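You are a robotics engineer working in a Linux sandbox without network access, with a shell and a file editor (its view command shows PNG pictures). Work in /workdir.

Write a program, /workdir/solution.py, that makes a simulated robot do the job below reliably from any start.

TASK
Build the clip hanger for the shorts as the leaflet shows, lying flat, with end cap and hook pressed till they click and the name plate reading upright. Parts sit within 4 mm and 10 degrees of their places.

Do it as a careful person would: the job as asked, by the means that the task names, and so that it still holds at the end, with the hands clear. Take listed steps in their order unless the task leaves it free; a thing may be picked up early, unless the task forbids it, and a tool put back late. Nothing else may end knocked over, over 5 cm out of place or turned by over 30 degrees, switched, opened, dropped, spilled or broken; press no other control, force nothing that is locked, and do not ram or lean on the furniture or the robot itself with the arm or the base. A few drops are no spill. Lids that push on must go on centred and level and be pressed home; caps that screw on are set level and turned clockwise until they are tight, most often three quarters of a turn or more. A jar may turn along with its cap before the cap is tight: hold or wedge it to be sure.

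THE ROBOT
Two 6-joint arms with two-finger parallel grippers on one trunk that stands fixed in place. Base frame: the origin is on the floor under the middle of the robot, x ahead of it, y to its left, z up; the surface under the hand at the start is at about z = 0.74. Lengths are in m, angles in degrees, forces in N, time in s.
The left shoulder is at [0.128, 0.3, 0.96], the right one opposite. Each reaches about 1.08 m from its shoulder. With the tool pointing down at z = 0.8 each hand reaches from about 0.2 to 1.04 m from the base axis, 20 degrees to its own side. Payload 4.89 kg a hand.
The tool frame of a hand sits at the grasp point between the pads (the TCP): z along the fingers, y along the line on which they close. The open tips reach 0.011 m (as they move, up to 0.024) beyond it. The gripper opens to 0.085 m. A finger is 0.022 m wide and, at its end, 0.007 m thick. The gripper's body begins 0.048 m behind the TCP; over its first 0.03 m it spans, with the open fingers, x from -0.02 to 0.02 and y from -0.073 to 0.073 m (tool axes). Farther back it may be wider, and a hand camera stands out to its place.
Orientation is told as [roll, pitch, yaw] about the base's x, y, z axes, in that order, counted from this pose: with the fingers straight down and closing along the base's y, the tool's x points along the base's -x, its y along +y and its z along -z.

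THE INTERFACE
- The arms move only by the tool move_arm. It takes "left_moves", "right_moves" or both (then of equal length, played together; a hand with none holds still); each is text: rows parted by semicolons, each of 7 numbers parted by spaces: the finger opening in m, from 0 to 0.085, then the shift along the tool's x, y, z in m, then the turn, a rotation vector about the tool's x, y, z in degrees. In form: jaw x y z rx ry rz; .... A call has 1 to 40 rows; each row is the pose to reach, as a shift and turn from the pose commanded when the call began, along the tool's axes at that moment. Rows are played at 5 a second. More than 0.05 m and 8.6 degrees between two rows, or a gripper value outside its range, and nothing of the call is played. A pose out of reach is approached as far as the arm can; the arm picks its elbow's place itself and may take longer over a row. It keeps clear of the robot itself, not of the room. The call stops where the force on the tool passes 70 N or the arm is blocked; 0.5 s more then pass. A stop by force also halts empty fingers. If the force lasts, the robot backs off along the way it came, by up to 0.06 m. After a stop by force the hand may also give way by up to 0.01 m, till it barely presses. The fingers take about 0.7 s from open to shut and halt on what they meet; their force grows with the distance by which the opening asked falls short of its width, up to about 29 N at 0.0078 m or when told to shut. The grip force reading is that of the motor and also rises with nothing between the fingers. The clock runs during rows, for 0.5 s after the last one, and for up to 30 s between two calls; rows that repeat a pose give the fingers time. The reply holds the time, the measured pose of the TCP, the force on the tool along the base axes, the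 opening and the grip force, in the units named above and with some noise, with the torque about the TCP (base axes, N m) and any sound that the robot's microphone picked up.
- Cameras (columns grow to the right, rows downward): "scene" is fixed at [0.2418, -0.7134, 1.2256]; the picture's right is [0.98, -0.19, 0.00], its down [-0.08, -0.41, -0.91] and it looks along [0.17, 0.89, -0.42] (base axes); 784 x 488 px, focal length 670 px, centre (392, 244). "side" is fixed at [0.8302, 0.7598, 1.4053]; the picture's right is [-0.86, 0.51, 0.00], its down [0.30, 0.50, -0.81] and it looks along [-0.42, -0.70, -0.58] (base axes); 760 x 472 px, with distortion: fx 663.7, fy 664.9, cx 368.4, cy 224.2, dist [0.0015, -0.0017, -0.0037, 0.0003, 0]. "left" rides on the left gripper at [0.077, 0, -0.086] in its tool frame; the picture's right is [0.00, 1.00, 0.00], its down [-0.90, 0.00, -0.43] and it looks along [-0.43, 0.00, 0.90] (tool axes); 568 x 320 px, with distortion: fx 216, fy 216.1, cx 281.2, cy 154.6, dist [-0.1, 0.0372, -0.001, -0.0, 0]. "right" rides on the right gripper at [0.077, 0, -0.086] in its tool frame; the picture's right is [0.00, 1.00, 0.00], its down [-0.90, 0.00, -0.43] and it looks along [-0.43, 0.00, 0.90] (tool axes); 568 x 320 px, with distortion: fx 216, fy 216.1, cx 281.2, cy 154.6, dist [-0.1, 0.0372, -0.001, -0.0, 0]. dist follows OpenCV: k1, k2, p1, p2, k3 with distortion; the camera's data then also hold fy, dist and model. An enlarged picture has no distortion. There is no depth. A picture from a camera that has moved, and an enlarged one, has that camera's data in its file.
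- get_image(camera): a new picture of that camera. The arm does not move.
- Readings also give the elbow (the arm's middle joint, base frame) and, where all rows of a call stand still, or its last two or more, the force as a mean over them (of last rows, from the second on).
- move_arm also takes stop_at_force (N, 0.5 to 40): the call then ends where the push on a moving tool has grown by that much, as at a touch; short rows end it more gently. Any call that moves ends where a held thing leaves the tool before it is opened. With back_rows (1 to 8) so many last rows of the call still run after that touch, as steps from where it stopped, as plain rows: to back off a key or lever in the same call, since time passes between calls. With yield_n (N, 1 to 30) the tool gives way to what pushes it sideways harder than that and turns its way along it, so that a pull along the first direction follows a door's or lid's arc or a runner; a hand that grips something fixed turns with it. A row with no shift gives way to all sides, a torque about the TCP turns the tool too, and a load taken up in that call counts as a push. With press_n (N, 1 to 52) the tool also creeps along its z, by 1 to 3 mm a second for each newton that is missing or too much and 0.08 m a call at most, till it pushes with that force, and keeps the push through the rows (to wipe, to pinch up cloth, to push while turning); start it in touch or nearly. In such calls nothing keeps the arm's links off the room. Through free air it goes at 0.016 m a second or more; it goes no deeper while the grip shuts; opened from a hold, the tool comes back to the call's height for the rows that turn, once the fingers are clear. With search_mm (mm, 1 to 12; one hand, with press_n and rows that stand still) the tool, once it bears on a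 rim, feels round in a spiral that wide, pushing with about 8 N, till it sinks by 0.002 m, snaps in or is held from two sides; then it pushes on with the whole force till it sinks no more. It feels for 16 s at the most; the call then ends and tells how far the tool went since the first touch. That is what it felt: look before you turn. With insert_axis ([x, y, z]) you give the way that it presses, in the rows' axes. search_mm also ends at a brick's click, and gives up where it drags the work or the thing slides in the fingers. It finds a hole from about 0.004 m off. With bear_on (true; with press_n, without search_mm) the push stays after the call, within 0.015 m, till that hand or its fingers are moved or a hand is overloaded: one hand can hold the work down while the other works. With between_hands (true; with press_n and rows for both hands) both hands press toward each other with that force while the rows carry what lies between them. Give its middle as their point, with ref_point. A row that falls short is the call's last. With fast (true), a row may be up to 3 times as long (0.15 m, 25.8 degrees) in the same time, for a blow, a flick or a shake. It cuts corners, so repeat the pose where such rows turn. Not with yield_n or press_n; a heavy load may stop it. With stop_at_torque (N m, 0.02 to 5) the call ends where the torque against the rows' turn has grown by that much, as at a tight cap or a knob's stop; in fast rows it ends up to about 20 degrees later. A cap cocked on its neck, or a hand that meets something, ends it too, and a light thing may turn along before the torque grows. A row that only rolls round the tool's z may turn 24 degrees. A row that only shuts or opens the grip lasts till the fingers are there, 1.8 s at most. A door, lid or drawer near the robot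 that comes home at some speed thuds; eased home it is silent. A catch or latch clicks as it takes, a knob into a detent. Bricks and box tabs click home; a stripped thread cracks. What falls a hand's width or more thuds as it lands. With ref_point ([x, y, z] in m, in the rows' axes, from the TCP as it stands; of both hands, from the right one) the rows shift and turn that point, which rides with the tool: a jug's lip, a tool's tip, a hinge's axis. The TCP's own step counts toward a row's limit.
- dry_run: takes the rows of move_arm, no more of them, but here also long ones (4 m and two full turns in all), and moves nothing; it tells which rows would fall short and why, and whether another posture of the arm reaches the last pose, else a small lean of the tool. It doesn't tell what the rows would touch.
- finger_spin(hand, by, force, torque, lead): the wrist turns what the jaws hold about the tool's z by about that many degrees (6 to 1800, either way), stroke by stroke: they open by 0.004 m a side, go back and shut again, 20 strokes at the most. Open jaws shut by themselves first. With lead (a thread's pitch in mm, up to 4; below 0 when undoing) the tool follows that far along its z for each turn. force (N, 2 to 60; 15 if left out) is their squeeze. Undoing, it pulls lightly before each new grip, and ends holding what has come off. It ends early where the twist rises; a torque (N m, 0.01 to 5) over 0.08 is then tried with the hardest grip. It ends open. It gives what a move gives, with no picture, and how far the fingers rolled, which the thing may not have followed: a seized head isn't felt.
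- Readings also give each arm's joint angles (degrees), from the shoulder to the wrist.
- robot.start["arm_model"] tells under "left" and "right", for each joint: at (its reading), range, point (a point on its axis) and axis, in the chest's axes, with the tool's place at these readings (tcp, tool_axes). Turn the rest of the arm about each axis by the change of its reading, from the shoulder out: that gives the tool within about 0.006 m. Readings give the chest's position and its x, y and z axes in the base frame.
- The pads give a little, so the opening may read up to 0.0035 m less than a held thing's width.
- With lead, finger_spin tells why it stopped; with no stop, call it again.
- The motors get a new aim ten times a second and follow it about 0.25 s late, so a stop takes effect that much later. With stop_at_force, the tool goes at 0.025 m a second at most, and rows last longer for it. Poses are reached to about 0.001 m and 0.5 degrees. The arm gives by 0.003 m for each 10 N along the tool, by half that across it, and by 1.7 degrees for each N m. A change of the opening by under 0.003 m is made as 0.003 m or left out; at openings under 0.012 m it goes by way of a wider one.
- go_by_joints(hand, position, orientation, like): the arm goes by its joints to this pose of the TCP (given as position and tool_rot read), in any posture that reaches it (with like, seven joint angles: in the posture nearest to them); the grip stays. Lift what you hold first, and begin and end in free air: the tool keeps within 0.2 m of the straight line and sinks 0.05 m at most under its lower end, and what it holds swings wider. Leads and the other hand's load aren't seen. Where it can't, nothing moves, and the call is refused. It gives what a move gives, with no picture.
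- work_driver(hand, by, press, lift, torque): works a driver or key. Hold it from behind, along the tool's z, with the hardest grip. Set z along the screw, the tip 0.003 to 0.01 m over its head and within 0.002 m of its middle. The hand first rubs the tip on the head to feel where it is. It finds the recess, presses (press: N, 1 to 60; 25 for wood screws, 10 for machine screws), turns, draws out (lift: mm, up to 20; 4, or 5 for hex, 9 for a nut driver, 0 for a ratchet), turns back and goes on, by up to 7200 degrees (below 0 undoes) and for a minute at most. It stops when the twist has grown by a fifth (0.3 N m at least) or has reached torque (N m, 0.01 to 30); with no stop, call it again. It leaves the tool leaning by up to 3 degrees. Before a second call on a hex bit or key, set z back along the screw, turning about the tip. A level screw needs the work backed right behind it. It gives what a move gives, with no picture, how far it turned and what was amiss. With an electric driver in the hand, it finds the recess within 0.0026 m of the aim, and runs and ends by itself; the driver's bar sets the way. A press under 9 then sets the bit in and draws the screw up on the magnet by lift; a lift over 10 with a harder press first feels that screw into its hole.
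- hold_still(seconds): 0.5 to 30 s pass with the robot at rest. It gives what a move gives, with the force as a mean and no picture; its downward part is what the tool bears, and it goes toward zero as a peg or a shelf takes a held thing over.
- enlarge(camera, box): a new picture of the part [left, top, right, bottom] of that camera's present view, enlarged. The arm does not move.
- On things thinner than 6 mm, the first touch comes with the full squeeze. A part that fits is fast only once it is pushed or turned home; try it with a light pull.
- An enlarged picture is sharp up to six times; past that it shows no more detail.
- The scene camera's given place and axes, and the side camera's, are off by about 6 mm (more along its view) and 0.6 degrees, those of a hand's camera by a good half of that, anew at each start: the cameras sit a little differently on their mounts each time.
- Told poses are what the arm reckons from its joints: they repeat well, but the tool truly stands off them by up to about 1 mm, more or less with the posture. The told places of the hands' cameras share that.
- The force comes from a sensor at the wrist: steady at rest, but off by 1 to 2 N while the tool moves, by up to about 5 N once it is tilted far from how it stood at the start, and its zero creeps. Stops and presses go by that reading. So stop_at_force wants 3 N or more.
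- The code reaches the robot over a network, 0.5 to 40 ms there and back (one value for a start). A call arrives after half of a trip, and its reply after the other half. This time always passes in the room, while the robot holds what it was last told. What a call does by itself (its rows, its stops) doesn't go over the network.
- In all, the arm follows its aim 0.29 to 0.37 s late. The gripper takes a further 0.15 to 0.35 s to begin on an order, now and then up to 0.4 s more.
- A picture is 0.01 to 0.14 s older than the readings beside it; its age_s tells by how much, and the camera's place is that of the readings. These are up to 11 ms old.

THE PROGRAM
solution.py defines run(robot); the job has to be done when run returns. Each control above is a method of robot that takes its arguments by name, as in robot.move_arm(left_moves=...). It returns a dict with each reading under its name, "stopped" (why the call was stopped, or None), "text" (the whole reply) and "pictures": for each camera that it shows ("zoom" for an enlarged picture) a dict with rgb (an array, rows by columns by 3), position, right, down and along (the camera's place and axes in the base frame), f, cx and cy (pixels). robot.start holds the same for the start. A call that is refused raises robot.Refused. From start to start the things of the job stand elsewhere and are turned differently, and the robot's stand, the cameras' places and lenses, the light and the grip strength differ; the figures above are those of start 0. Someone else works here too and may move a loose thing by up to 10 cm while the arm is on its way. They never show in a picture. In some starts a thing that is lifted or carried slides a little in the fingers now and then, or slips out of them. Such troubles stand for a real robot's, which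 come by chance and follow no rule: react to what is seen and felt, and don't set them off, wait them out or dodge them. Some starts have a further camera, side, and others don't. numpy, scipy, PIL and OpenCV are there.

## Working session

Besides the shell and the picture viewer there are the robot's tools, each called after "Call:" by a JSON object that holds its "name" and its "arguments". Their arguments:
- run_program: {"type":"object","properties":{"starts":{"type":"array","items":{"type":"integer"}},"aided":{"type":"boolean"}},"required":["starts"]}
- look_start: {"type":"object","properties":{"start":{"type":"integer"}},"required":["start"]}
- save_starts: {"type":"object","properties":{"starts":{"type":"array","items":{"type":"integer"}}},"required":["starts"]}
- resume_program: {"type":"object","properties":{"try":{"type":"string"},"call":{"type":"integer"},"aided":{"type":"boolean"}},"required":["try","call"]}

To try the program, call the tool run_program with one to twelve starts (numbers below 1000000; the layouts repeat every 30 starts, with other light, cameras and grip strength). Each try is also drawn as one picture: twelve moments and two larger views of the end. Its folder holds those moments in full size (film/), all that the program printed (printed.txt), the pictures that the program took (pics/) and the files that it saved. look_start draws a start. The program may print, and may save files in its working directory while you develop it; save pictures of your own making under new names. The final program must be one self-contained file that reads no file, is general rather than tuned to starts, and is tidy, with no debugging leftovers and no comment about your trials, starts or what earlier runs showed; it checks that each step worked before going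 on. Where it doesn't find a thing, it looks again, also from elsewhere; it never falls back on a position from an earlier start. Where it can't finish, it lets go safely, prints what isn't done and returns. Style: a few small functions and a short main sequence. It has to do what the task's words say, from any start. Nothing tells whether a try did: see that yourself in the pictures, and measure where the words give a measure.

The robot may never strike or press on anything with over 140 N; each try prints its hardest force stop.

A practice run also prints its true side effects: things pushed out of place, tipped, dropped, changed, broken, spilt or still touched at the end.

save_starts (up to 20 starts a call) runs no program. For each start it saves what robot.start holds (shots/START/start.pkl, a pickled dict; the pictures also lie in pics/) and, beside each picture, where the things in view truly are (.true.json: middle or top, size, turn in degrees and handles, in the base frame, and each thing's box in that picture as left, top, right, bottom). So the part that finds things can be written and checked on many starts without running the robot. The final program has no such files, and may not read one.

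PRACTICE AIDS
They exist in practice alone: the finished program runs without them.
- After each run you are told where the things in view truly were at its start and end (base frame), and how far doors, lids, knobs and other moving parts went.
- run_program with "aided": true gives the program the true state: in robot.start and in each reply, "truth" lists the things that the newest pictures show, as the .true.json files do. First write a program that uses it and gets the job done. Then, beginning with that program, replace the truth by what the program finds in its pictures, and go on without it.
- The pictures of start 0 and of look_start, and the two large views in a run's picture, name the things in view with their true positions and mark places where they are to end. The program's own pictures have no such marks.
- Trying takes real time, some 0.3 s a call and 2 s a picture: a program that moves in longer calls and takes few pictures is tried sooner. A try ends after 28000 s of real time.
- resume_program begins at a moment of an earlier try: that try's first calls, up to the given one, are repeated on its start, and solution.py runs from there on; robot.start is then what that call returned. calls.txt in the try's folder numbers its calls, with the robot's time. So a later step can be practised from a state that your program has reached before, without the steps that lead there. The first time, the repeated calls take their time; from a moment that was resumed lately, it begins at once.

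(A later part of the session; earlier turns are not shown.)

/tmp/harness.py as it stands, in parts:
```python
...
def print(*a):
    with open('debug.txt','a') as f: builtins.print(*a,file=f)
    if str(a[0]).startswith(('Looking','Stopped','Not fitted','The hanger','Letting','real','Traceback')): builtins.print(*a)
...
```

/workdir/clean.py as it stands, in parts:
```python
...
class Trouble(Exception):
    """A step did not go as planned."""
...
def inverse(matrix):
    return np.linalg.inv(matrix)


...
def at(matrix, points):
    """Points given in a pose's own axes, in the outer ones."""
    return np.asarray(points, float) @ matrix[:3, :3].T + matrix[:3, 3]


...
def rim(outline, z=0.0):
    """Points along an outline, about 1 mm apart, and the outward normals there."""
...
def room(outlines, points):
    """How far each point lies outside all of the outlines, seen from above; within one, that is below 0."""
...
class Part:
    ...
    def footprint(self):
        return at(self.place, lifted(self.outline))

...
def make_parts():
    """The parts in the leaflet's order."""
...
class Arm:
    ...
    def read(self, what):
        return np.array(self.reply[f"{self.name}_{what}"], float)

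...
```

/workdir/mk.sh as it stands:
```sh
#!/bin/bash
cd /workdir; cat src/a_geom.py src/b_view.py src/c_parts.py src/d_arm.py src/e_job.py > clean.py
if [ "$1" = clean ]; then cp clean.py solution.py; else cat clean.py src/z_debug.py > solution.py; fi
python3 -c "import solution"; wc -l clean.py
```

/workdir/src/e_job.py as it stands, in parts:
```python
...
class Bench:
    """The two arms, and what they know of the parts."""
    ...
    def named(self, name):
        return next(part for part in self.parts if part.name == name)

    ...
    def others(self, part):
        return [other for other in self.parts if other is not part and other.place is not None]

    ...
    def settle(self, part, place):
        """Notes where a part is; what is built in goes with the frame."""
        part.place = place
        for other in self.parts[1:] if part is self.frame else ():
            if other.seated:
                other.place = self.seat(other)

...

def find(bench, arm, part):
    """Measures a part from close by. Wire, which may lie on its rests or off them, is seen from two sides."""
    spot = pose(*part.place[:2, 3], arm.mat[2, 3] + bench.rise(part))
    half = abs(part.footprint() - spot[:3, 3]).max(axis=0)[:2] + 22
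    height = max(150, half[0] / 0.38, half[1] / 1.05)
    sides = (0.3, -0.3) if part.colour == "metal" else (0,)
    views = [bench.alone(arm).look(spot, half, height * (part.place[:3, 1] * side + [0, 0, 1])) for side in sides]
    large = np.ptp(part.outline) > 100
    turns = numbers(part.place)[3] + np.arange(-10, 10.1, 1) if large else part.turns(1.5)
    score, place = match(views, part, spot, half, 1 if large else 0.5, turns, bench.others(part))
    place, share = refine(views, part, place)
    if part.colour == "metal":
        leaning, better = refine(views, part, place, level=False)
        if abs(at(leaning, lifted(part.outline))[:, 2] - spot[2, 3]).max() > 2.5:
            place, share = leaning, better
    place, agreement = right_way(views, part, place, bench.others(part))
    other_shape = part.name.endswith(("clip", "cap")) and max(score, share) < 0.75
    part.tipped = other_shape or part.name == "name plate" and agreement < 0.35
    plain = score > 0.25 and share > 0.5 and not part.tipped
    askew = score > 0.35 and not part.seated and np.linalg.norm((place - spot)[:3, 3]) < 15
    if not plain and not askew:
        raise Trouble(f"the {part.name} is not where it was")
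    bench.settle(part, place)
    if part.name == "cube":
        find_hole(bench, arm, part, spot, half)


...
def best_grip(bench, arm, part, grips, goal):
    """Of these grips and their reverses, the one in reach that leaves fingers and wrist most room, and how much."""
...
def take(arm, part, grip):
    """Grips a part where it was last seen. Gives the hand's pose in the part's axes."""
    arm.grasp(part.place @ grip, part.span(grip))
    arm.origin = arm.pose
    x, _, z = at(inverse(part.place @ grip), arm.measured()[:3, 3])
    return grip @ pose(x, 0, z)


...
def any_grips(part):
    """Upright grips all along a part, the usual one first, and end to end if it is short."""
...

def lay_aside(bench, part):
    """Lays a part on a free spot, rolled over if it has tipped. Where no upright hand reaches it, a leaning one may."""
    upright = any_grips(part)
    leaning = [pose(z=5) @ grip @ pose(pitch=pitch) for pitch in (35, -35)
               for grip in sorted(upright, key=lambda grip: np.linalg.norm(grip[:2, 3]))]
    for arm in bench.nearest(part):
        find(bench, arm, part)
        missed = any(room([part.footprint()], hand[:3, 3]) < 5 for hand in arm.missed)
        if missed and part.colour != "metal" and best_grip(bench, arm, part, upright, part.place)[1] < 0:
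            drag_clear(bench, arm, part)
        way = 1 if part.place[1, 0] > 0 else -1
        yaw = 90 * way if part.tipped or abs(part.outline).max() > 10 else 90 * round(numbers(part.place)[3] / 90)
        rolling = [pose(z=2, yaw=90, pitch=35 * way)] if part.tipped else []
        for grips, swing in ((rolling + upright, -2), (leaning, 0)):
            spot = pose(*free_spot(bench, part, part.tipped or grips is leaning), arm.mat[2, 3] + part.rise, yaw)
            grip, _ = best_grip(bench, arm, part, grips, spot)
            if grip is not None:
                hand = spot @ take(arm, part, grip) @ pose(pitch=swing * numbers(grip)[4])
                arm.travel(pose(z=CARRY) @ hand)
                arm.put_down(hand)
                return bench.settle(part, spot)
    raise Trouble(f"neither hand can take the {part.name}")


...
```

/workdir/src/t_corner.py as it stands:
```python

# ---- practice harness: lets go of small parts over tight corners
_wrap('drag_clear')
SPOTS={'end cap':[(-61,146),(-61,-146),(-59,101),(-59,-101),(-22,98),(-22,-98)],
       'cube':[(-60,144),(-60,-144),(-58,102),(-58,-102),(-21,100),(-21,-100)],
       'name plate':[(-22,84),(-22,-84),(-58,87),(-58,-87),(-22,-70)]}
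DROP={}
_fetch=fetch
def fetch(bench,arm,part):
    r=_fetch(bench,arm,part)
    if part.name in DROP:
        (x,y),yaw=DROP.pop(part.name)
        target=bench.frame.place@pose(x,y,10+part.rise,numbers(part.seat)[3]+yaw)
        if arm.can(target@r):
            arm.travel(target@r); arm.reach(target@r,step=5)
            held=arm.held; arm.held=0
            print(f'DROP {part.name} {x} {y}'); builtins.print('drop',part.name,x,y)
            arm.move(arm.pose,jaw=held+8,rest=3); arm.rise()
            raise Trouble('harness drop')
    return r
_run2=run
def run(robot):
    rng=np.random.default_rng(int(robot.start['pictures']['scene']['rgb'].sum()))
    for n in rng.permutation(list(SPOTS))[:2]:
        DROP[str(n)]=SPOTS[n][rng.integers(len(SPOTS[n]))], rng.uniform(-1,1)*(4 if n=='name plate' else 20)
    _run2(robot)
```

```bash
cd /workdir; for s in 121 123 126 139 149; do echo "=== $s"; grep -A6 "^drag_clear" runs/061_start$s/debug.txt | grep -v "^--" | cut -c1-200 | head -16; done
```

```text
=== 121
drag_clear end cap t=507/515
      t520 left [472.6  74.8 785.9 105.    0.    0. ] err [ 0.    0.29 -0.05  0.2   0.1   0.1 ] F [-0.7  0.4  0.6] T [-0.03 -0.1   0.02] w 0.0  
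      t521 left [472.6  74.8 772.7 105.    0.    0. ] err [-0.22  0.24  0.15  0.2   0.1   0.1 ] F [-1.3  0.   1.1] T [ 0.03 -0.19  0.03] w 0.0  
      t524 left [472.6  74.7 752.7 105.1   0.    0. ] err [-0.36 -0.19  6.6   0.14  0.07  0.07] F [-1.1 -0.3  2. ] T [ 0.05 -0.14  0.02] w 0.0  stopped in row 9 (left hand): the force on the tool chan
      t525 left [472.9  74.4 757.8 105.2   0.1   0.1] err [-0.   0.   1.5  0.   0.   0. ] F [-0.9  0.3  3.7] T [ 0.02 -0.08  0.02] w 0.0  
      t526 left [472.9  50.4 757.8 105.2   0.1   0.1] err [18.52 -4.52  1.64 -0.1   0.1   0.  ] F [-1.  -1.5  3.2] T [-0.07 -0.13  0.02] w 0.0  stopped in row 4 (left hand): the force on the tool chan
  find end cap (left) pic 74 sc 0.82 ag 0.40 [473.   78.3 752.7  91.9  -0.    0. ] 0.50 | true [472.  79. 753.] yaw 2.0 tilt 90 z [743. 763.] | seat err 
drag_clear end cap t=578/586
      t592 left [472.9  74.7 785.9 105.    0.    0. ] err [-0.43  0.04  0.15  0.2   0.2  -0.  ] F [-0.3  0.3  0.4] T [-0.02 -0.03  0.02] w 0.0  
      t593 left [472.9  74.7 772.7 105.    0.    0. ] err [-0.31  0.11  0.35  0.2   0.2  -0.  ] F [-0.6  0.2  1.1] T [-0.03 -0.08  0.03] w 0.0  
      t595 left [472.8  74.6 752.8 105.1   0.1   0. ] err [-0.61  0.18  6.54  0.14  0.14 -0.  ] F [-0.7  0.1  2.1] T [-0.01 -0.08  0.04] w 0.0  stopped in row 9 (left hand): the force on the tool chan
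      t596 left [472.8  74.  757.8 105.2   0.2  -0. ] err [-0.01  0.    1.5   0.   -0.   -0.  ] F [-1.6  0.3  4.2] T [ 0.04 -0.17  0.04] w 0.0  
      t598 left [472.8  50.  757.8 105.2   0.2  -0. ] err [20.46 -5.37  1.57 -0.1   0.1   0.  ] F [-1.2 -1.5  3.6] T [-0.03 -0.14  0.02] w 0.0  stopped in row 3 (left hand): the force on the tool chan
  find end cap (left) pic 85 sc 0.83 ag 0.42 [473.   78.  752.7  93.    0.   -0. ] 0.56 | true [472.  79. 753.] yaw 2.0 tilt 90 z [743. 763.] | seat err 
drag_clear end cap t=656/664
      t669 left [472.8  73.7 785.9 105.    0.    0. ] err [ 0.36  0.5   0.15  0.2  -0.1   0.1 ] F [-0.2 -0.6  0.7] T [ 0.12 -0.04  0.02] w 0.0  
=== 123
drag_clear end cap t=473/469
      t477 right [467.6 -61.1 787.   90.    0.    0. ] err [ 0.09  0.23  0.38 -0.1  -0.3   0.3 ] F [ 0.2 -0.3  0.5] T [ 0.05  0.03 -0.03] w 0.0  
      t479 right [467.6 -61.1 773.8  90.    0.    0. ] err [ 0.11  0.13  0.08 -0.1  -0.1  -0.2 ] F [-0.2 -0.1  1.1] T [ 0.05 -0.03 -0.02] w 0.0  
      t481 right [467.6 -61.  753.8  90.   -0.   -0.1] err [-0.02 -0.28  5.86 -0.07 -0.07 -0.04] F [-0.3  0.   1.9] T [-0.01  0.03 -0.02] w 0.0  stopped in row 10 (right hand): the force on the tool c
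      t482 right [467.8 -61.1 758.2  89.9  -0.1  -0.1] err [ 0.   -0.14  1.4   0.    0.   -0.1 ] F [-0.2 -0.2  3.5] T [-0.01  0.04 -0.01] w 0.0  
      t485 right [474.8 -35.  758.2  89.9  -0.1  -0.1] err [-0.18  0.19 -0.3  -0.    0.    0.  ] F [ 0.2 -0.4  0.8] T [ 0.07  0.04 -0.01] w 0.0  
  find end cap (right) pic 72 sc 0.52 ag 0.34 TIPPED [466.9 -47.6 753.8  -0.2   0.   -0. ] 0.55 | true [467. -49. 755.] yaw 83.0 tilt 180 z [746. 765.] | seat err 
drag_clear name plate t=829/808
      t834 right [468.3 -54.6 787.   90.    0.    0. ] err [-0.07 -0.27 -0.32 -0.1   0.1  -0.3 ] F [ 0.2 -0.1  0.5] T [ 0.01  0.03 -0.01] w 0.0  
      t835 right [468.3 -54.6 773.   90.    0.    0. ] err [-0.17 -0.37 -0.02 -0.1   0.1  -0.3 ] F [0.2 0.  0.7] T [0.01 0.04 0.01] w 0.0  
      t837 right [468.4 -54.6 753.   90.    0.   -0.1] err [ 0.18  0.27  5.39 -0.07  0.07 -0.11] F [-0.1 -0.3  1.4] T [0.07 0.   0.  ] w 0.0  stopped in row 10 (right hand): the force on the tool chan
      t838 right [468.1 -54.4 756.9  89.9   0.1  -0.2] err [-0.   -0.05  1.4  -0.    0.   -0.1 ] F [-0.6 -0.6  3.4] T [0.03 0.01 0.02] w 0.0  
      t840 right [471.2 -42.9 756.9  89.9   0.1  -0.2] err [-9.56  2.34  1.09 -0.   -0.1  -0.1 ] F [-0.4  1.2  2.8] T [ 0.07 -0.07 -0.01] w 0.0  stopped in row 3 (right hand): the force on the tool ch
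  find name plate (right) pic 110 sc 0.81 ag 0.82 [467.9 -55.9 753.  -91.2   0.   -0. ] 1.00 | true [467. -57. 752.] yaw -91.0 tilt 0 z [746. 758.] | seat err 
drag_clear name plate t=892/870
      t896 right [468. -55. 787.  90.   0.   0.] err [ 0.34  0.05  0.48 -0.1  -0.3   0.1 ] F [-0.2  0.2  0.3] T [-0.03 -0.05  0.  ] w 0.0  
=== 126
drag_clear cube t=452/471
      t473 left [426.8  77.  785.6  90.    0.    0. ] err [0.09 0.23 0.33 0.1  0.1  0.2 ] F [-0.1  0.7 -0.3] T [-0.11 -0.02 -0.02] w 0.0  
      t475 left [426.8  77.  773.6  90.    0.    0. ] err [-0.06 -0.07  0.43  0.1   0.2   0.2 ] F [-0.8  0.  -0.2] T [-0.01 -0.12  0.01] w 0.0  
      t477 left [426.9  77.  753.7  90.    0.1   0.1] err [-0.41  0.06  8.    0.07  0.04  0.14] F [-0.6  0.   0.1] T [-0.01 -0.13  0.  ] w 0.0  stopped in row 8 (left hand): the force on the tool chan
      t478 left [426.8  76.6 760.2  90.1   0.1   0.2] err [-0.   0.   1.4  0.  -0.  -0. ] F [-1.   0.4  2.7] T [ 0.01 -0.09 -0.01] w 0.0  
      t481 left [405.6  97.8 760.2  90.1   0.1   0.2] err [ 0.47 -0.84  0.1   0.   -0.2  -0.3 ] F [-0.3  0.2 -0.9] T [-0.02 -0.07 -0.01] w 0.0  
  find cube (left) pic 67 sc 0.82 ag 1.00 TIPPED [413.7  80.6 753.6 151.5   0.   -0. ] 1.00 | true [414.  81. 754.] yaw -119.0 tilt 0 z [746. 762.] | seat err 
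drag_clear name plate t=745/753
      t757 left [429.6  14.5 785.6  90.    0.    0. ] err [-0.06 -0.09  0.23  0.    0.2  -0.  ] F [-0.5 -0.4 -0.7] T [ 0.05 -0.07 -0.01] w 0.0  
      t758 left [429.6  14.5 771.6  90.    0.    0. ] err [ 0.04 -0.19 -0.27  0.    0.2  -0.  ] F [-0.9  0.3 -0.3] T [-0.06 -0.13  0.01] w 0.0  
      t761 left [429.7  14.5 751.5  90.    0.1   0. ] err [-0.48 -0.63  6.31  0.    0.14 -0.  ] F [-1.1 -0.3  0.2] T [-0.03 -0.19  0.  ] w 0.0  stopped in row 9 (left hand): the force on the tool chan
      t762 left [430.3  14.  756.3  90.    0.2   0. ] err [ 0.1  0.1  1.4  0.   0.  -0. ] F [-1.7  0.2  2.1] T [ 0.01 -0.19  0.  ] w 0.0  
      t764 left [409.1  -7.2 756.3  90.    0.2   0. ] err [ 0.81  0.39 -0.3   0.    0.   -0.  ] F [-0.7  0.  -0.8] T [-0.01 -0.1  -0.01] w 0.0  
  find name plate (left) pic 104 sc 0.80 ag 0.81 [432.3  17.6 751.6 -90.2   0.   -0. ] 0.90 | true [432.  17. 752.] yaw -90.0 tilt 0 z [746. 758.] | seat err 
drag_clear name plate t=814/822
      t826 left [429.3  14.3 785.6  90.    0.    0. ] err [ 0.33 -0.18 -0.27  0.    0.   -0.2 ] F [-0.3 -0.5 -0.6] T [ 0.07 -0.04  0.  ] w 0.0  
=== 139
drag_clear cube t=512/477
      t518 right [ 470.9 -121.5  787.    90.     0.     0. ] err [-0.06 -0.26 -0.11 -0.2  -0.1   0.1 ] F [ 1.1 -0.2  1.4] T [0.04 0.16 0.02] w 0.0  
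      t520 right [ 470.9 -121.5  775.    90.     0.     0. ] err [-0.16  0.14 -0.31 -0.2  -0.1   0.1 ] F [ 0.5 -0.2  1.2] T [0.03 0.07 0.02] w 0.0  
      t522 right [ 470.9 -121.5  754.9   89.9   -0.     0. ] err [ 0.05 -0.2   6.98 -0.14  0.03  0.07] F [0.5 0.6 1.8] T [-0.05  0.05  0.02] w 0.0  stopped in row 9 (right hand): the force on the tool
      t523 right [ 471.1 -121.5  760.4   89.8    0.     0.1] err [-0.   0.   1.5  0.  -0.   0. ] F [-0.2 -0.2  3.8] T [-0.04  0.05  0.03] w 0.0  
      t525 right [ 471.8 -118.6  760.4   89.8    0.     0.1] err [-0.66  0.68  1.8   0.   -0.1  -0.  ] F [0.9 0.  1.4] T [0.02 0.09 0.01] w 0.0  stopped in row 3 (right hand): the force on the tool ch
  find cube (right) pic 75 sc 0.98 ag 1.00 [ 470.6 -122.   755.   104.5    0.    -0. ] 1.00 | true [ 470. -122.  754.] yaw -76.0 tilt 90 z [746. 762.] | seat err 
drag_clear cube t=594/560
      t600 right [ 470.6 -122.5  787.    75.     0.     0. ] err [ 0.18 -0.2  -0.11 -0.4  -0.2   0.1 ] F [0.4 0.2 1. ] T [-0.02  0.04  0.  ] w 0.0  
      t602 right [ 470.6 -122.5  775.    75.     0.     0. ] err [ 0.09 -0.23 -0.41  0.1  -0.2   0.1 ] F [0.1 0.  1.4] T [0.   0.01 0.03] w 0.0  
      t604 right [ 470.7 -122.5  754.9   75.    -0.1    0. ] err [ 0.14 -0.03  7.01  0.07 -0.14  0.07] F [ 0.5 -0.3  1.7] T [0.03 0.05 0.03] w 0.0  stopped in row 9 (right hand): the force on the tool
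      t605 right [ 470.8 -122.4  760.4   75.1   -0.2    0.1] err [ 0.   0.   1.4  0.   0.  -0. ] F [-0.1 -0.5  3.6] T [0.01 0.04 0.02] w 0.0  
      t606 right [ 470.8 -122.4  760.4   75.1   -0.2    0.1] err [ 0.   0.   1.4  0.   0.  -0. ] F [ 0.  -0.1  3.7] T [-0.03  0.06  0.03] w 0.0  
  find cube (right) pic 89 sc 0.98 ag 1.00 [ 470.6 -122.1  755.   104.5    0.     0. ] 1.00 | true [ 470. -123.  754.] yaw -76.0 tilt 90 z [746. 762.] | seat err 
drag_clear cube t=675/641
      t682 right [ 471.2 -120.1  787.    90.     0.     0. ] err [ 0.12 -0.29 -0.31 -0.1   0.    0.  ] F [ 0.4 -0.5  1.3] T [0.08 0.04 0.03] w 0.0  
=== 149
drag_clear end cap t=437/434
      t442 right [ 479.1 -167.7  786.2   90.     0.     0. ] err [-0.42  0.13  0.2   0.2  -0.3  -0.1 ] F [ 0.3 -0.2  0.6] T [ 0.03  0.06 -0.01] w 0.0  
      t443 right [ 479.1 -167.7  773.    90.     0.     0. ] err [-0.47  0.17  0.1   0.2  -0.2  -0.  ] F [ 0.1 -0.6  0.9] T [0.07 0.02 0.  ] w 0.0  
      t445 right [ 479.  -167.8  753.    90.1   -0.1   -0. ] err [-0.52  0.28  6.17  0.14 -0.14 -0.1 ] F [ 0.5 -0.6  1.4] T [0.06 0.06 0.01] w 0.0  stopped in row 9 (right hand): the force on the tool
      t446 right [ 478.7 -168.3  757.7   90.2   -0.2   -0.1] err [ 0.  -0.   1.4  0.   0.   0. ] F [ 0.3 -0.8  3.3] T [0.05 0.07 0.01] w 0.0  
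      t450 right [ 457.5 -189.5  757.7   90.2   -0.2   -0.1] err [ 0.75 -0.42  0.1  -0.   -0.1   0.  ] F [ 0.5 -0.3  0.5] T [0.03 0.09 0.  ] w 0.0  
  find end cap (right) pic 62 sc 0.81 ag 0.38 [ 482.4 -166.4  753.    90.9    0.    -0. ] 0.53 | true [ 482. -166.  753.] yaw 0.0 tilt 90 z [743. 763.] | seat err 
drag_clear end cap t=518/514
      t522 right [ 479.4 -169.4  786.2   90.     0.     0. ] err [ 0.09  0.07  0.2  -0.   -0.1  -0.2 ] F [ 0.3 -0.5  0. ] T [ 0.08  0.06 -0.02] w 0.0  
      t523 right [ 479.4 -169.4  773.    90.     0.     0. ] err [-0.05  0.27  0.2   0.    0.   -0.2 ] F [ 0.9 -0.4  0.6] T [ 0.04  0.15 -0.01] w 0.0  
      t526 right [ 479.3 -169.4  753.1   90.     0.    -0.1] err [ 0.07  0.08  6.24  0.    0.   -0.14] F [ 0.8 -0.5  1.4] T [ 0.08  0.13 -0.01] w 0.0  stopped in row 9 (right hand): the force on the t
      t527 right [ 479.2 -169.3  757.8   90.     0.    -0.2] err [ 0.  -0.   1.4 -0.   0.  -0. ] F [ 0.4 -0.9  3.2] T [ 0.07  0.11 -0.01] w 0.0  
      t530 right [ 458.  -190.5  757.8   90.     0.    -0.2] err [ 0.26  0.09 -0.2  -0.   -0.1   0.  ] F [ 0.6 -0.9 -0.1] T [ 0.12  0.11 -0.01] w 0.0  
  find end cap (right) pic 73 sc 0.84 ag 0.42 [ 482.3 -166.6  753.    90.2    0.    -0. ] 0.56 | true [ 482. -166.  753.] yaw 0.0 tilt 90 z [743. 763.] | seat err 
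drag_clear end cap t=599/595
      t603 right [ 479.3 -169.7  786.2   90.     0.     0. ] err [-0.22 -0.09  0.4  -0.1   0.    0.  ] F [ 0.5 -0.8 -0.3] T [ 0.13  0.1  -0.03] w 0.0  
```

```bash
cd /workdir; for s in 128 142; do echo "=== $s"; grep -n -B8 -A4 -E "70 N|passe" runs/061_start$s/debug.txt | cut -c1-260 | head -40; done; grep -h "AUDIT" runs/061_*/debug.txt | cut -c1-260 | head -20
```

```text
=== 128
111-   survey end cap 0.69 [417.8 173.9 112.6]
112-   survey cube 0.91 [ 526.4 -205.9   90.1]
113-  find frame (right) pic 67 sc 0.94 ag 1.00 [491.   30.1 755.2   0.1  -0.   -0. ] 0.77 | true [491.  30. 754.] yaw -90.0 tilt 90 z [746. 762.] | seat err 
114-press_cap end cap t=469/452
115-  find frame (left) pic 68 sc 0.93 ag 1.00 [491.1  29.9 754.4   0.   -0.   -0. ] 0.88 | true [491.  30. 754.] yaw -90.0 tilt 90 z [746. 762.] | seat err 
116-  find end cap (left) pic 69 sc 0.96 ag 0.57 [417.3 174.2 753.2  98.5   0.   -0. ] 0.65 | true [417. 174. 753.] yaw -172.0 tilt 90 z [743. 763.] | seat err 
117-      t486 left [416.8 178.2 748.4  98.5   0.   -0. ] err [ 0.29 -0.14  7.44 -0.08 -0.2   0.1 ] F [1.3 0.2 2.2] T [-0.07  0.24  0.  ] w 25.6  stopped in row 9 (left hand): the force on the tool changed by as much
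118-   AUDIT t488 left [416.8 178.5 755.8  98.4  -0.2   0.1] err [-0.1 -0.1  4.4 -0.   0.1 -0. ] F [ 0.1 -0.4  5.9] T [-0.02  0.24  0.  ] {'jaw': 0, 'rest': 3} take/grasp | 't: 487.6\nleft_position: [0.417, 0.1783, 0.7842]\nleft_tool_rot: [0.1, -0.1, 98.4]\nle
119:      t488 left [416.8 178.5 755.8  98.4  -0.2   0.1] err [-0.14 -0.08  4.4  -0.    0.1  -0.  ] F [ 0.1 -0.4  5.9] T [-0.02  0.24  0.  ] w 0.0  stopped in row 2 (left hand): the force on the tool passed its limit a
120-Looking again: the left hand missed its grip
121-survey  t=474/495
122-   survey frame 0.81 [492.   30.    0.1]
123-   survey hook 0.80 [583.6 270.2   0.1]
=== 142
107-  find cube (right) pic 63 sc 0.98 ag 1.00 [422.9 -23.5 753.7  95.8  -0.   -0. ] 0.92 | true [423. -24. 754.] yaw -84.0 tilt 90 z [746. 762.] | seat err 
108-lay_aside cube t=461/435
109-  find cube (right) pic 65 sc 0.98 ag 1.00 [423.  -23.6 753.7  95.8  -0.   -0. ] 0.94 | true [423. -24. 754.] yaw -84.0 tilt 90 z [746. 762.] | seat err 
110-drag_clear cube t=469/435
111-      t474 right [420.9 -19.9 785.7   0.    0.    0. ] err [-0.29  0.1  -0.42 -0.3   0.    0.2 ] F [ 0.  -0.3 -0.3] T [0.03 0.   0.01] w 0.0  
112-      t475 right [420.9 -19.9 773.7   0.    0.    0. ] err [-0.19  0.2  -0.12  0.2   0.    0.2 ] F [ 0.8  0.1 -0.1] T [-0.01  0.11  0.01] w 0.0  
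113-      t477 right [420.8 -19.9 753.7   0.1   0.    0.1] err [0.27 0.34 8.02 0.14 0.   0.14] F [0.1 0.  0.3] T [0.02 0.   0.04] w 0.0  stopped in row 8 (right hand): the force on the tool changed by as muc
114-      t478 right [421.1 -19.5 760.2   0.2   0.    0.2] err [ 0.    0.01  1.5  -0.    0.    0.  ] F [-0.1 -0.3  2.7] T [-0.02  0.05  0.02] w 0.0  
115:      t480 right [406.1   6.5 760.2   0.2   0.    0.2] err [ 11.38 -21.42   1.47  -0.     0.1   -0.  ] F [-0.2 -0.6  0.2] T [ 0.09 -0.05  0.  ] w 0.0  stopped in row 4 (right hand): the force on the tool passed its limit 
116-  find cube (right) pic 67 sc 0.98 ag 1.00 [422.9 -23.4 753.7  95.3  -0.   -0. ] 0.95 | true [422. -24. 754.] yaw -85.0 tilt 90 z [746. 762.] | seat err 
117-      t491 right [422.  -13.5 748.7 -84.7   0.    0. ] err [-0.34  0.38 12.58  0.03 -0.    0.4 ] F [-0.7 -0.1  1.4] T [0.   0.03 0.  ] w 25.6  stopped in row 8 (right hand): the force on the tool changed by as muc
118-      t493 right [422.4 -13.1 761.3 -84.7   0.    0.4] err [ 0.01 -0.32  0.4  -0.    0.2  -0.5 ] F [-0.4  0.3  1.4] T [-0.05  0.    0.01] w 0.0  
119-Looking again: the right hand missed its grip
   AUDIT t621 left [ 420.  500. 1000.    0.    0.    0.] err [-2.5  0.6 -1.9  0.1  0.1 -0.3] F [-0.7  0.3  1.3] T [-0.02 -0.11  0.02] {'jaw': 85} stand_by/reach | 't: 620.8\nleft_position: [0.4175, 0.5007, 1.0221]\nleft_tool_rot: [-0.3, 0.1, 0.1]\nleft_force: 
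   AUDIT t973 left [473.6  53.7 757.7 104.9   0.   -0.1] err [-0.8  0.1  2.1  0.   0.1 -0.2] F [ 0.9 -1.   7.4] T [-0.09 -0.11 -0.01] {'step': 3, 'stop_at_force': 10} g/drag_clear | 't: 973.0\nleft_position: [0.4736, 0.0529, 0.7838]\nleft_tool_rot: [-0.3, 0.1,
   AUDIT t984 right [ 420. -500. 1000.    0.    0.    0.] err [-0.7 -0.7 -2.8 -0.2 -0.1  0.2] F [0.1 0.3 0.3] T [-0.03  0.02 -0.03] {'jaw': 85} stand_by/reach | 't: 983.6\nleft_position: [0.4199, 0.4997, 1.0242]\nleft_tool_rot: [0.1, 0.0, 0.2]\nleft_force: [-0
   AUDIT t1038 right [477.7 -56.  758.5 -13.1   0.2   0.3] err [-0.3 -0.6  3.5  0.  -0.3 -0.3] F [-3.2 -1.  11.7] T [-0.06  0.   -0.03] {'jaw': 0, 'rest': 3} take/grasp | 't: 1038.5\nleft_position: [0.42, 0.5001, 1.0238]\nleft_tool_rot: [-0.2, 0.0, 0.0]\nleft_
   AUDIT t1168 right [477.3 -56.8 758.7 166.9   0.2   0.3] err [ 0.4 -0.   3.4 -0.  -0.  -0.3] F [-2.8 -0.8 12.4] T [-0.12 -0.13 -0.02] {'jaw': 0, 'rest': 3} take/grasp | 't: 1168.1\nleft_position: [0.4194, 0.4996, 1.0244]\nleft_tool_rot: [-0.2, -0.1, 0.0]\nle
   AUDIT t434 left [414.1 178.  751.4  98.4   0.1  -0.2] err [-0.3  0.4  4.6  0.   0.1  0.1] F [-2.8  0.3 13. ] T [-0.02  0.19 -0.04] {'jaw': 0, 'rest': 3} take/grasp | 't: 433.7\nleft_position: [0.4137, 0.1777, 0.78]\nleft_tool_rot: [-0.1, 0.2, 98.4]\nleft_fo
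   AUDIT t488 left [416.8 178.5 755.8  98.4  -0.2   0.1] err [-0.1 -0.1  4.4 -0.   0.1 -0. ] F [ 0.1 -0.4  5.9] T [-0.02  0.24  0.  ] {'jaw': 0, 'rest': 3} take/grasp | 't: 487.6\nleft_position: [0.417, 0.1783, 0.7842]\nleft_tool_rot: [0.1, -0.1, 98.4]\nleft_f
   AUDIT t818 left [470.8 118.8 760.5  90.    0.2  -0.2] err [ 1.5 -0.1  1.3 -0.  -0.4  0.1] F [-0.1  3.3  7.1] T [ 0.11  0.27 -0.01] {'step': 3, 'stop_at_force': 10} g/drag_clear | 't: 817.7\nleft_position: [0.4708, 0.1202, 0.7858]\nleft_tool_rot: [-0.1, -0.2
   AUDIT t985 left [474.5 107.6 760.1  90.    0.2   0.1] err [10.4  2.9  1.7  0.  -0.1 -0. ] F [ 1.4 -1.4  4.6] T [ 0.02  0.23 -0.02] {'step': 3, 'stop_at_force': 10} g/drag_clear | 't: 985.4\nleft_position: [0.4716, 0.1181, 0.7858]\nleft_tool_rot: [0.1, 0.1, 
   AUDIT t1070 left [471.6 117.1 760.4  89.9   0.2   0. ] err [ 0.9  0.5  1.2  0.  -0.4  0. ] F [-1.   3.   7.9] T [ 0.05  0.14 -0.03] {'step': 3, 'stop_at_force': 10} g/drag_clear | 't: 1070.4\nleft_position: [0.4711, 0.1179, 0.7856]\nleft_tool_rot: [0.0, -0.
   AUDIT t474 right [ 367.8 -117.3  754.4   87.1   -0.1   -0.1] err [0.1 0.5 3.2 0.  0.1 0.1] F [-1.4  0.   9.1] T [-0.09  0.15 -0.02] {'jaw': 0, 'rest': 3} take/grasp | 't: 473.6\nleft_position: [0.4213, 0.5001, 1.0237]\nleft_tool_rot: [0.0, 0.1, 0.0]\nleft_f
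   AUDIT t530 left [ 367.9 -117.9  753.7   87.5    0.1    0.1] err [-0.4 -2.3  6.3  0.1  0.2 -0.4] F [ 2.5  1.2 10.5] T [-0.09 -0.14  0.02] {'jaw': 0, 'rest': 3} take/grasp | 't: 530.0\nleft_position: [0.37, -0.1183, 0.784]\nleft_tool_rot: [-0.3, 0.3, 87.6]\nl
   AUDIT t538 left [ 420.  500. 1000.    0.    0.    0.] err [ 0.2 -0.8  2.4  0.2  0.   0.1] F [-0.5 -0.4 -0.3] T [ 0.06 -0.06  0.  ] {'jaw': 85} stand_by/reach | 't: 538.4\nleft_position: [0.4202, 0.4992, 1.0264]\nleft_tool_rot: [0.1, 0.0, 0.2]\nleft_force: [
   AUDIT t542 left [358.2 141.8 964.2   0.    0.7   0. ] err [-2.3  0.4 -1.3 -0.2  0.1 -0.1] F [-0.2  0.3 -0.3] T [-0.04 -0.02  0.02] {'jaw': 85, 'rest': 2} survey/look | 't: 541.5\nleft_position: [0.3563, 0.1423, 0.9869]\nleft_tool_rot: [-0.1, 0.8, -0.2]\nlef
   AUDIT t735 left [295.6 187.  785.2  90.   28.5  -0. ] err [-2.3 -5.1 -0.4 -2.4 -0.7  1.4] F [-0.7 -0.1 -0.3] T [ 0.   -0.11  0.05] {'jaw': 85, 'rest': 2} find_hole/look | 't: 735.3\nleft_position: [0.3012, 0.1959, 0.8072]\nleft_tool_rot: [0.1, 27.7, 87.3]\n
   AUDIT t743 left [295.4 184.5 785.2  90.   29.4   0. ] err [-2.9 -5.6 -1.5 -3.1 -0.4  1.7] F [-1.1 -0.1 -0.3] T [ 0.01 -0.16  0.1 ] {'jaw': 85, 'rest': 2} find_hole/look | 't: 742.9\nleft_position: [0.3017, 0.1929, 0.8063]\nleft_tool_rot: [0.0, 29.0, 86.5]\n
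   AUDIT t801 left [295.  185.1 785.2  90.   28.7   0. ] err [-2.4 -4.  -0.9 -2.7 -0.7  1.4] F [-0.6 -0.6 -0.1] T [ 0.1  -0.09  0.05] {'jaw': 85, 'rest': 2} find_hole/look | 't: 800.6\nleft_position: [0.2996, 0.1938, 0.8068]\nleft_tool_rot: [0.0, 27.9, 87.0]\n
   AUDIT t808 left [294.8 184.1 785.2  90.   29.2  -0. ] err [-2.1 -5.2 -1.7 -2.8 -0.3  1.6] F [-0.5 -0.3 -0.2] T [ 0.04 -0.09  0.05] {'jaw': 85, 'rest': 2} find_hole/look | 't: 808.1\nleft_position: [0.3007, 0.193, 0.8058]\nleft_tool_rot: [0.0, 28.8, 86.8]\nl
   AUDIT t827 left [294.1 183.8 785.2  90.   28.3  -0. ] err [-2.1 -4.3 -0.4 -2.4 -0.6  1.5] F [-0.6 -0.5  0.1] T [ 0.1  -0.11  0.06] {'jaw': 85, 'rest': 2} find_hole/look | 't: 826.8\nleft_position: [0.299, 0.193, 0.8071]\nleft_tool_rot: [0.2, 27.7, 87.3]\nle
   AUDIT t885 left [293.6 184.6 785.2  90.   27.8  -0. ] err [-1.9 -4.3 -0.8 -2.5 -0.6  1.2] F [-0.4 -0.6  0.5] T [ 0.12 -0.06  0.02] {'jaw': 85, 'rest': 2} find_hole/look | 't: 885.0\nleft_position: [0.2984, 0.1935, 0.8068]\nleft_tool_rot: [-0.1, 27.1, 87.2]\
```

```bash
cd /workdir; cp old/v59/e_job.py src/e_job.py; python3 - <<'E'
s=open('src/e_job.py').read()
s=s.replace('''def lay_aside(bench, part):
''','''def free_corner(bench, arm, part):
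    """Slides the threaded hanger a little way by its sleeve, if that makes room for the fingers round a part."""
    built = [other.footprint() for other in bench.others(part) if other.seated]
    shifts = np.multiply.outer(np.arange(0, 46, 3), [pose(yaw=yaw)[:3, 0] for yaw in range(0, 360, 5)])
    gaps = room(built, at(part.place, rim(part.outline)[0]) - shifts[:, :, None]).clip(max=18)
    clear = np.minimum.accumulate(gaps.min(axis=2)) >= -3
    near = np.linalg.norm((bench.frame.place - bench.first)[:3, 3] + shifts, axis=2) < 45
    gains = (gaps.mean(axis=2) - gaps[0].mean()) * clear * near
    sleeve = bench.named("sleeve")
    grip, _ = best_grip(bench, arm, sleeve, any_grips(sleeve), sleeve.place)
    if gains.max() > 1 and grip is not None:
        take(arm, sleeve, grip)
        arm.move(pose(*shifts.reshape(-1, 3)[gains.argmax()]) @ arm.pose, step=5, stop_at_force=10)
        arm.release()
        raise Trouble(f"the {part.name} lay in a corner of the hanger")


def lay_aside(bench, part):
''')
s=s.replace('''        find(bench, arm, part)
        way = 1 if part.place[1, 0] > 0 else -1
''','''        find(bench, arm, part)
        if bench.named("rod").seated and best_grip(bench, arm, part, upright, part.place)[1] < 0:
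            free_corner(bench, arm, part)
        way = 1 if part.place[1, 0] > 0 else -1
''')
open('src/e_job.py','w').write(s)
E
./mk.sh; cat > t29.py <<'E'
from clean import *
import clean, time
np.set_printoptions(suppress=True, precision=1)
class A:
    missed=[]
    pose=np.eye(4)
    def wrist(s,p): return 0
    def can(s,p): return True
    def grasp(s,h,w): s.pose=h; s.g=h
    def measured(s): return s.pose
    def move(s,g,**k): s.shift=(g-s.pose)[:3,3]
    def release(s): pass
b=Bench.__new__(Bench); b.parts=make_parts(); b.frame=b.parts[0]; b.rests=[]
cases=[('end cap',-62,152,69),('end cap',-17,99,92),('end cap',-22,-98,90),('end cap',-58,-147,91),('end cap',-59,-101,80),('cube',-19.4,-100,14),('cube',-21,100,0),('cube',-22,94,-6),('cube',-60,144,10),('cube',-58,-102,5),('cube',-67,-103,5),('name plate',-22,-84,-91),('name plate',-57,88,-90),('name plate',-22,-60,-90),('name plate',-20,0,-60),('name plate',10,60,-60)]
for n,x,y,yaw in cases:
    for p in b.parts: p.seated=False; p.place=None
    for p in b.parts[:5]: p.seated=True
    b.first=pose(490,-20,754); b.settle(b.frame,pose(490,-22,754))
    part=b.named(n); part.place=b.frame.place@pose(x,y,0,yaw); a=A()
    out=[]
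    for k in range(3):
        m=best_grip(b,a,part,any_grips(part),part.place)[1]; out.append(f'merit {m:.1f}')
        if m>=0: break
        t=time.time()
        try: free_corner(b,a,part); out.append('no slide'); break
        except Trouble:
            out.append(f'shift {a.shift[:2]} grip y {(inverse(b.frame.place)@a.g)[1,3]:.0f} ({time.time()-t:.1f}s)'); b.settle(b.frame,pose(*a.shift)@b.frame.place)
    print(n,x,y,*out)
E
python3 t29.py
```

```text
1051 clean.py
end cap -62 152 merit -4.0 shift [ 11.6 -13.8] grip y 0 (0.1s) merit 3.0
end cap -17 99 merit -8.0 shift [-3.9 44.8] grip y 0 (0.1s) merit 3.0
end cap -22 -98 merit -7.0 shift [ -3.7 -41.8] grip y 0 (0.1s) merit 3.0
end cap -58 -147 merit -9.2 shift [18.4 15.4] grip y 0 (0.1s) merit 3.0
end cap -59 -101 merit -9.0 shift [ 15.4 -18.4] grip y 0 (0.1s) merit 3.0
cube -19.4 -100 merit -7.2 shift [ -3.7 -41.8] grip y 0 (0.1s) merit -2.0 no slide
cube -21 100 merit -8.0 shift [-7.8 44.3] grip y 0 (0.1s) merit 3.0
cube -22 94 merit -3.6 shift [-7.8 44.3] grip y 0 (0.1s) merit 2.0
cube -60 144 merit -5.0 shift [ 17. -17.] grip y 0 (0.1s) merit 3.0
cube -58 -102 merit -8.0 shift [ 17. -17.] grip y 0 (0.1s) merit 3.0
cube -67 -103 merit -4.0 shift [  7.2 -19.7] grip y 0 (0.1s) merit 3.0
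name plate -22 -84 merit -7.0 shift [ -7.3 -41.4] grip y 0 (0.1s) merit 1.0
name plate -57 88 merit -7.0 shift [17. 17.] grip y 0 (0.1s) merit 3.0
name plate -22 -60 merit 1.0
name plate -20 0 merit 2.0
name plate 10 60 merit -14.6 no slide
```

```bash
cd /workdir; sed -i "s/_wrap('drag_clear')/_wrap('free_corner')/" src/t_corner.py; cat >> src/t_corner.py <<'E'
_T0=time.time()
_survey2=survey
def survey(bench,shift):
    if time.time()-_T0>1800: raise RuntimeError('harness time')
    return _survey2(bench,shift)
E
cat clean.py src/z_debug.py src/t_corner.py > solution.py; python3 -c "import solution"
```

```text
(no output)
```

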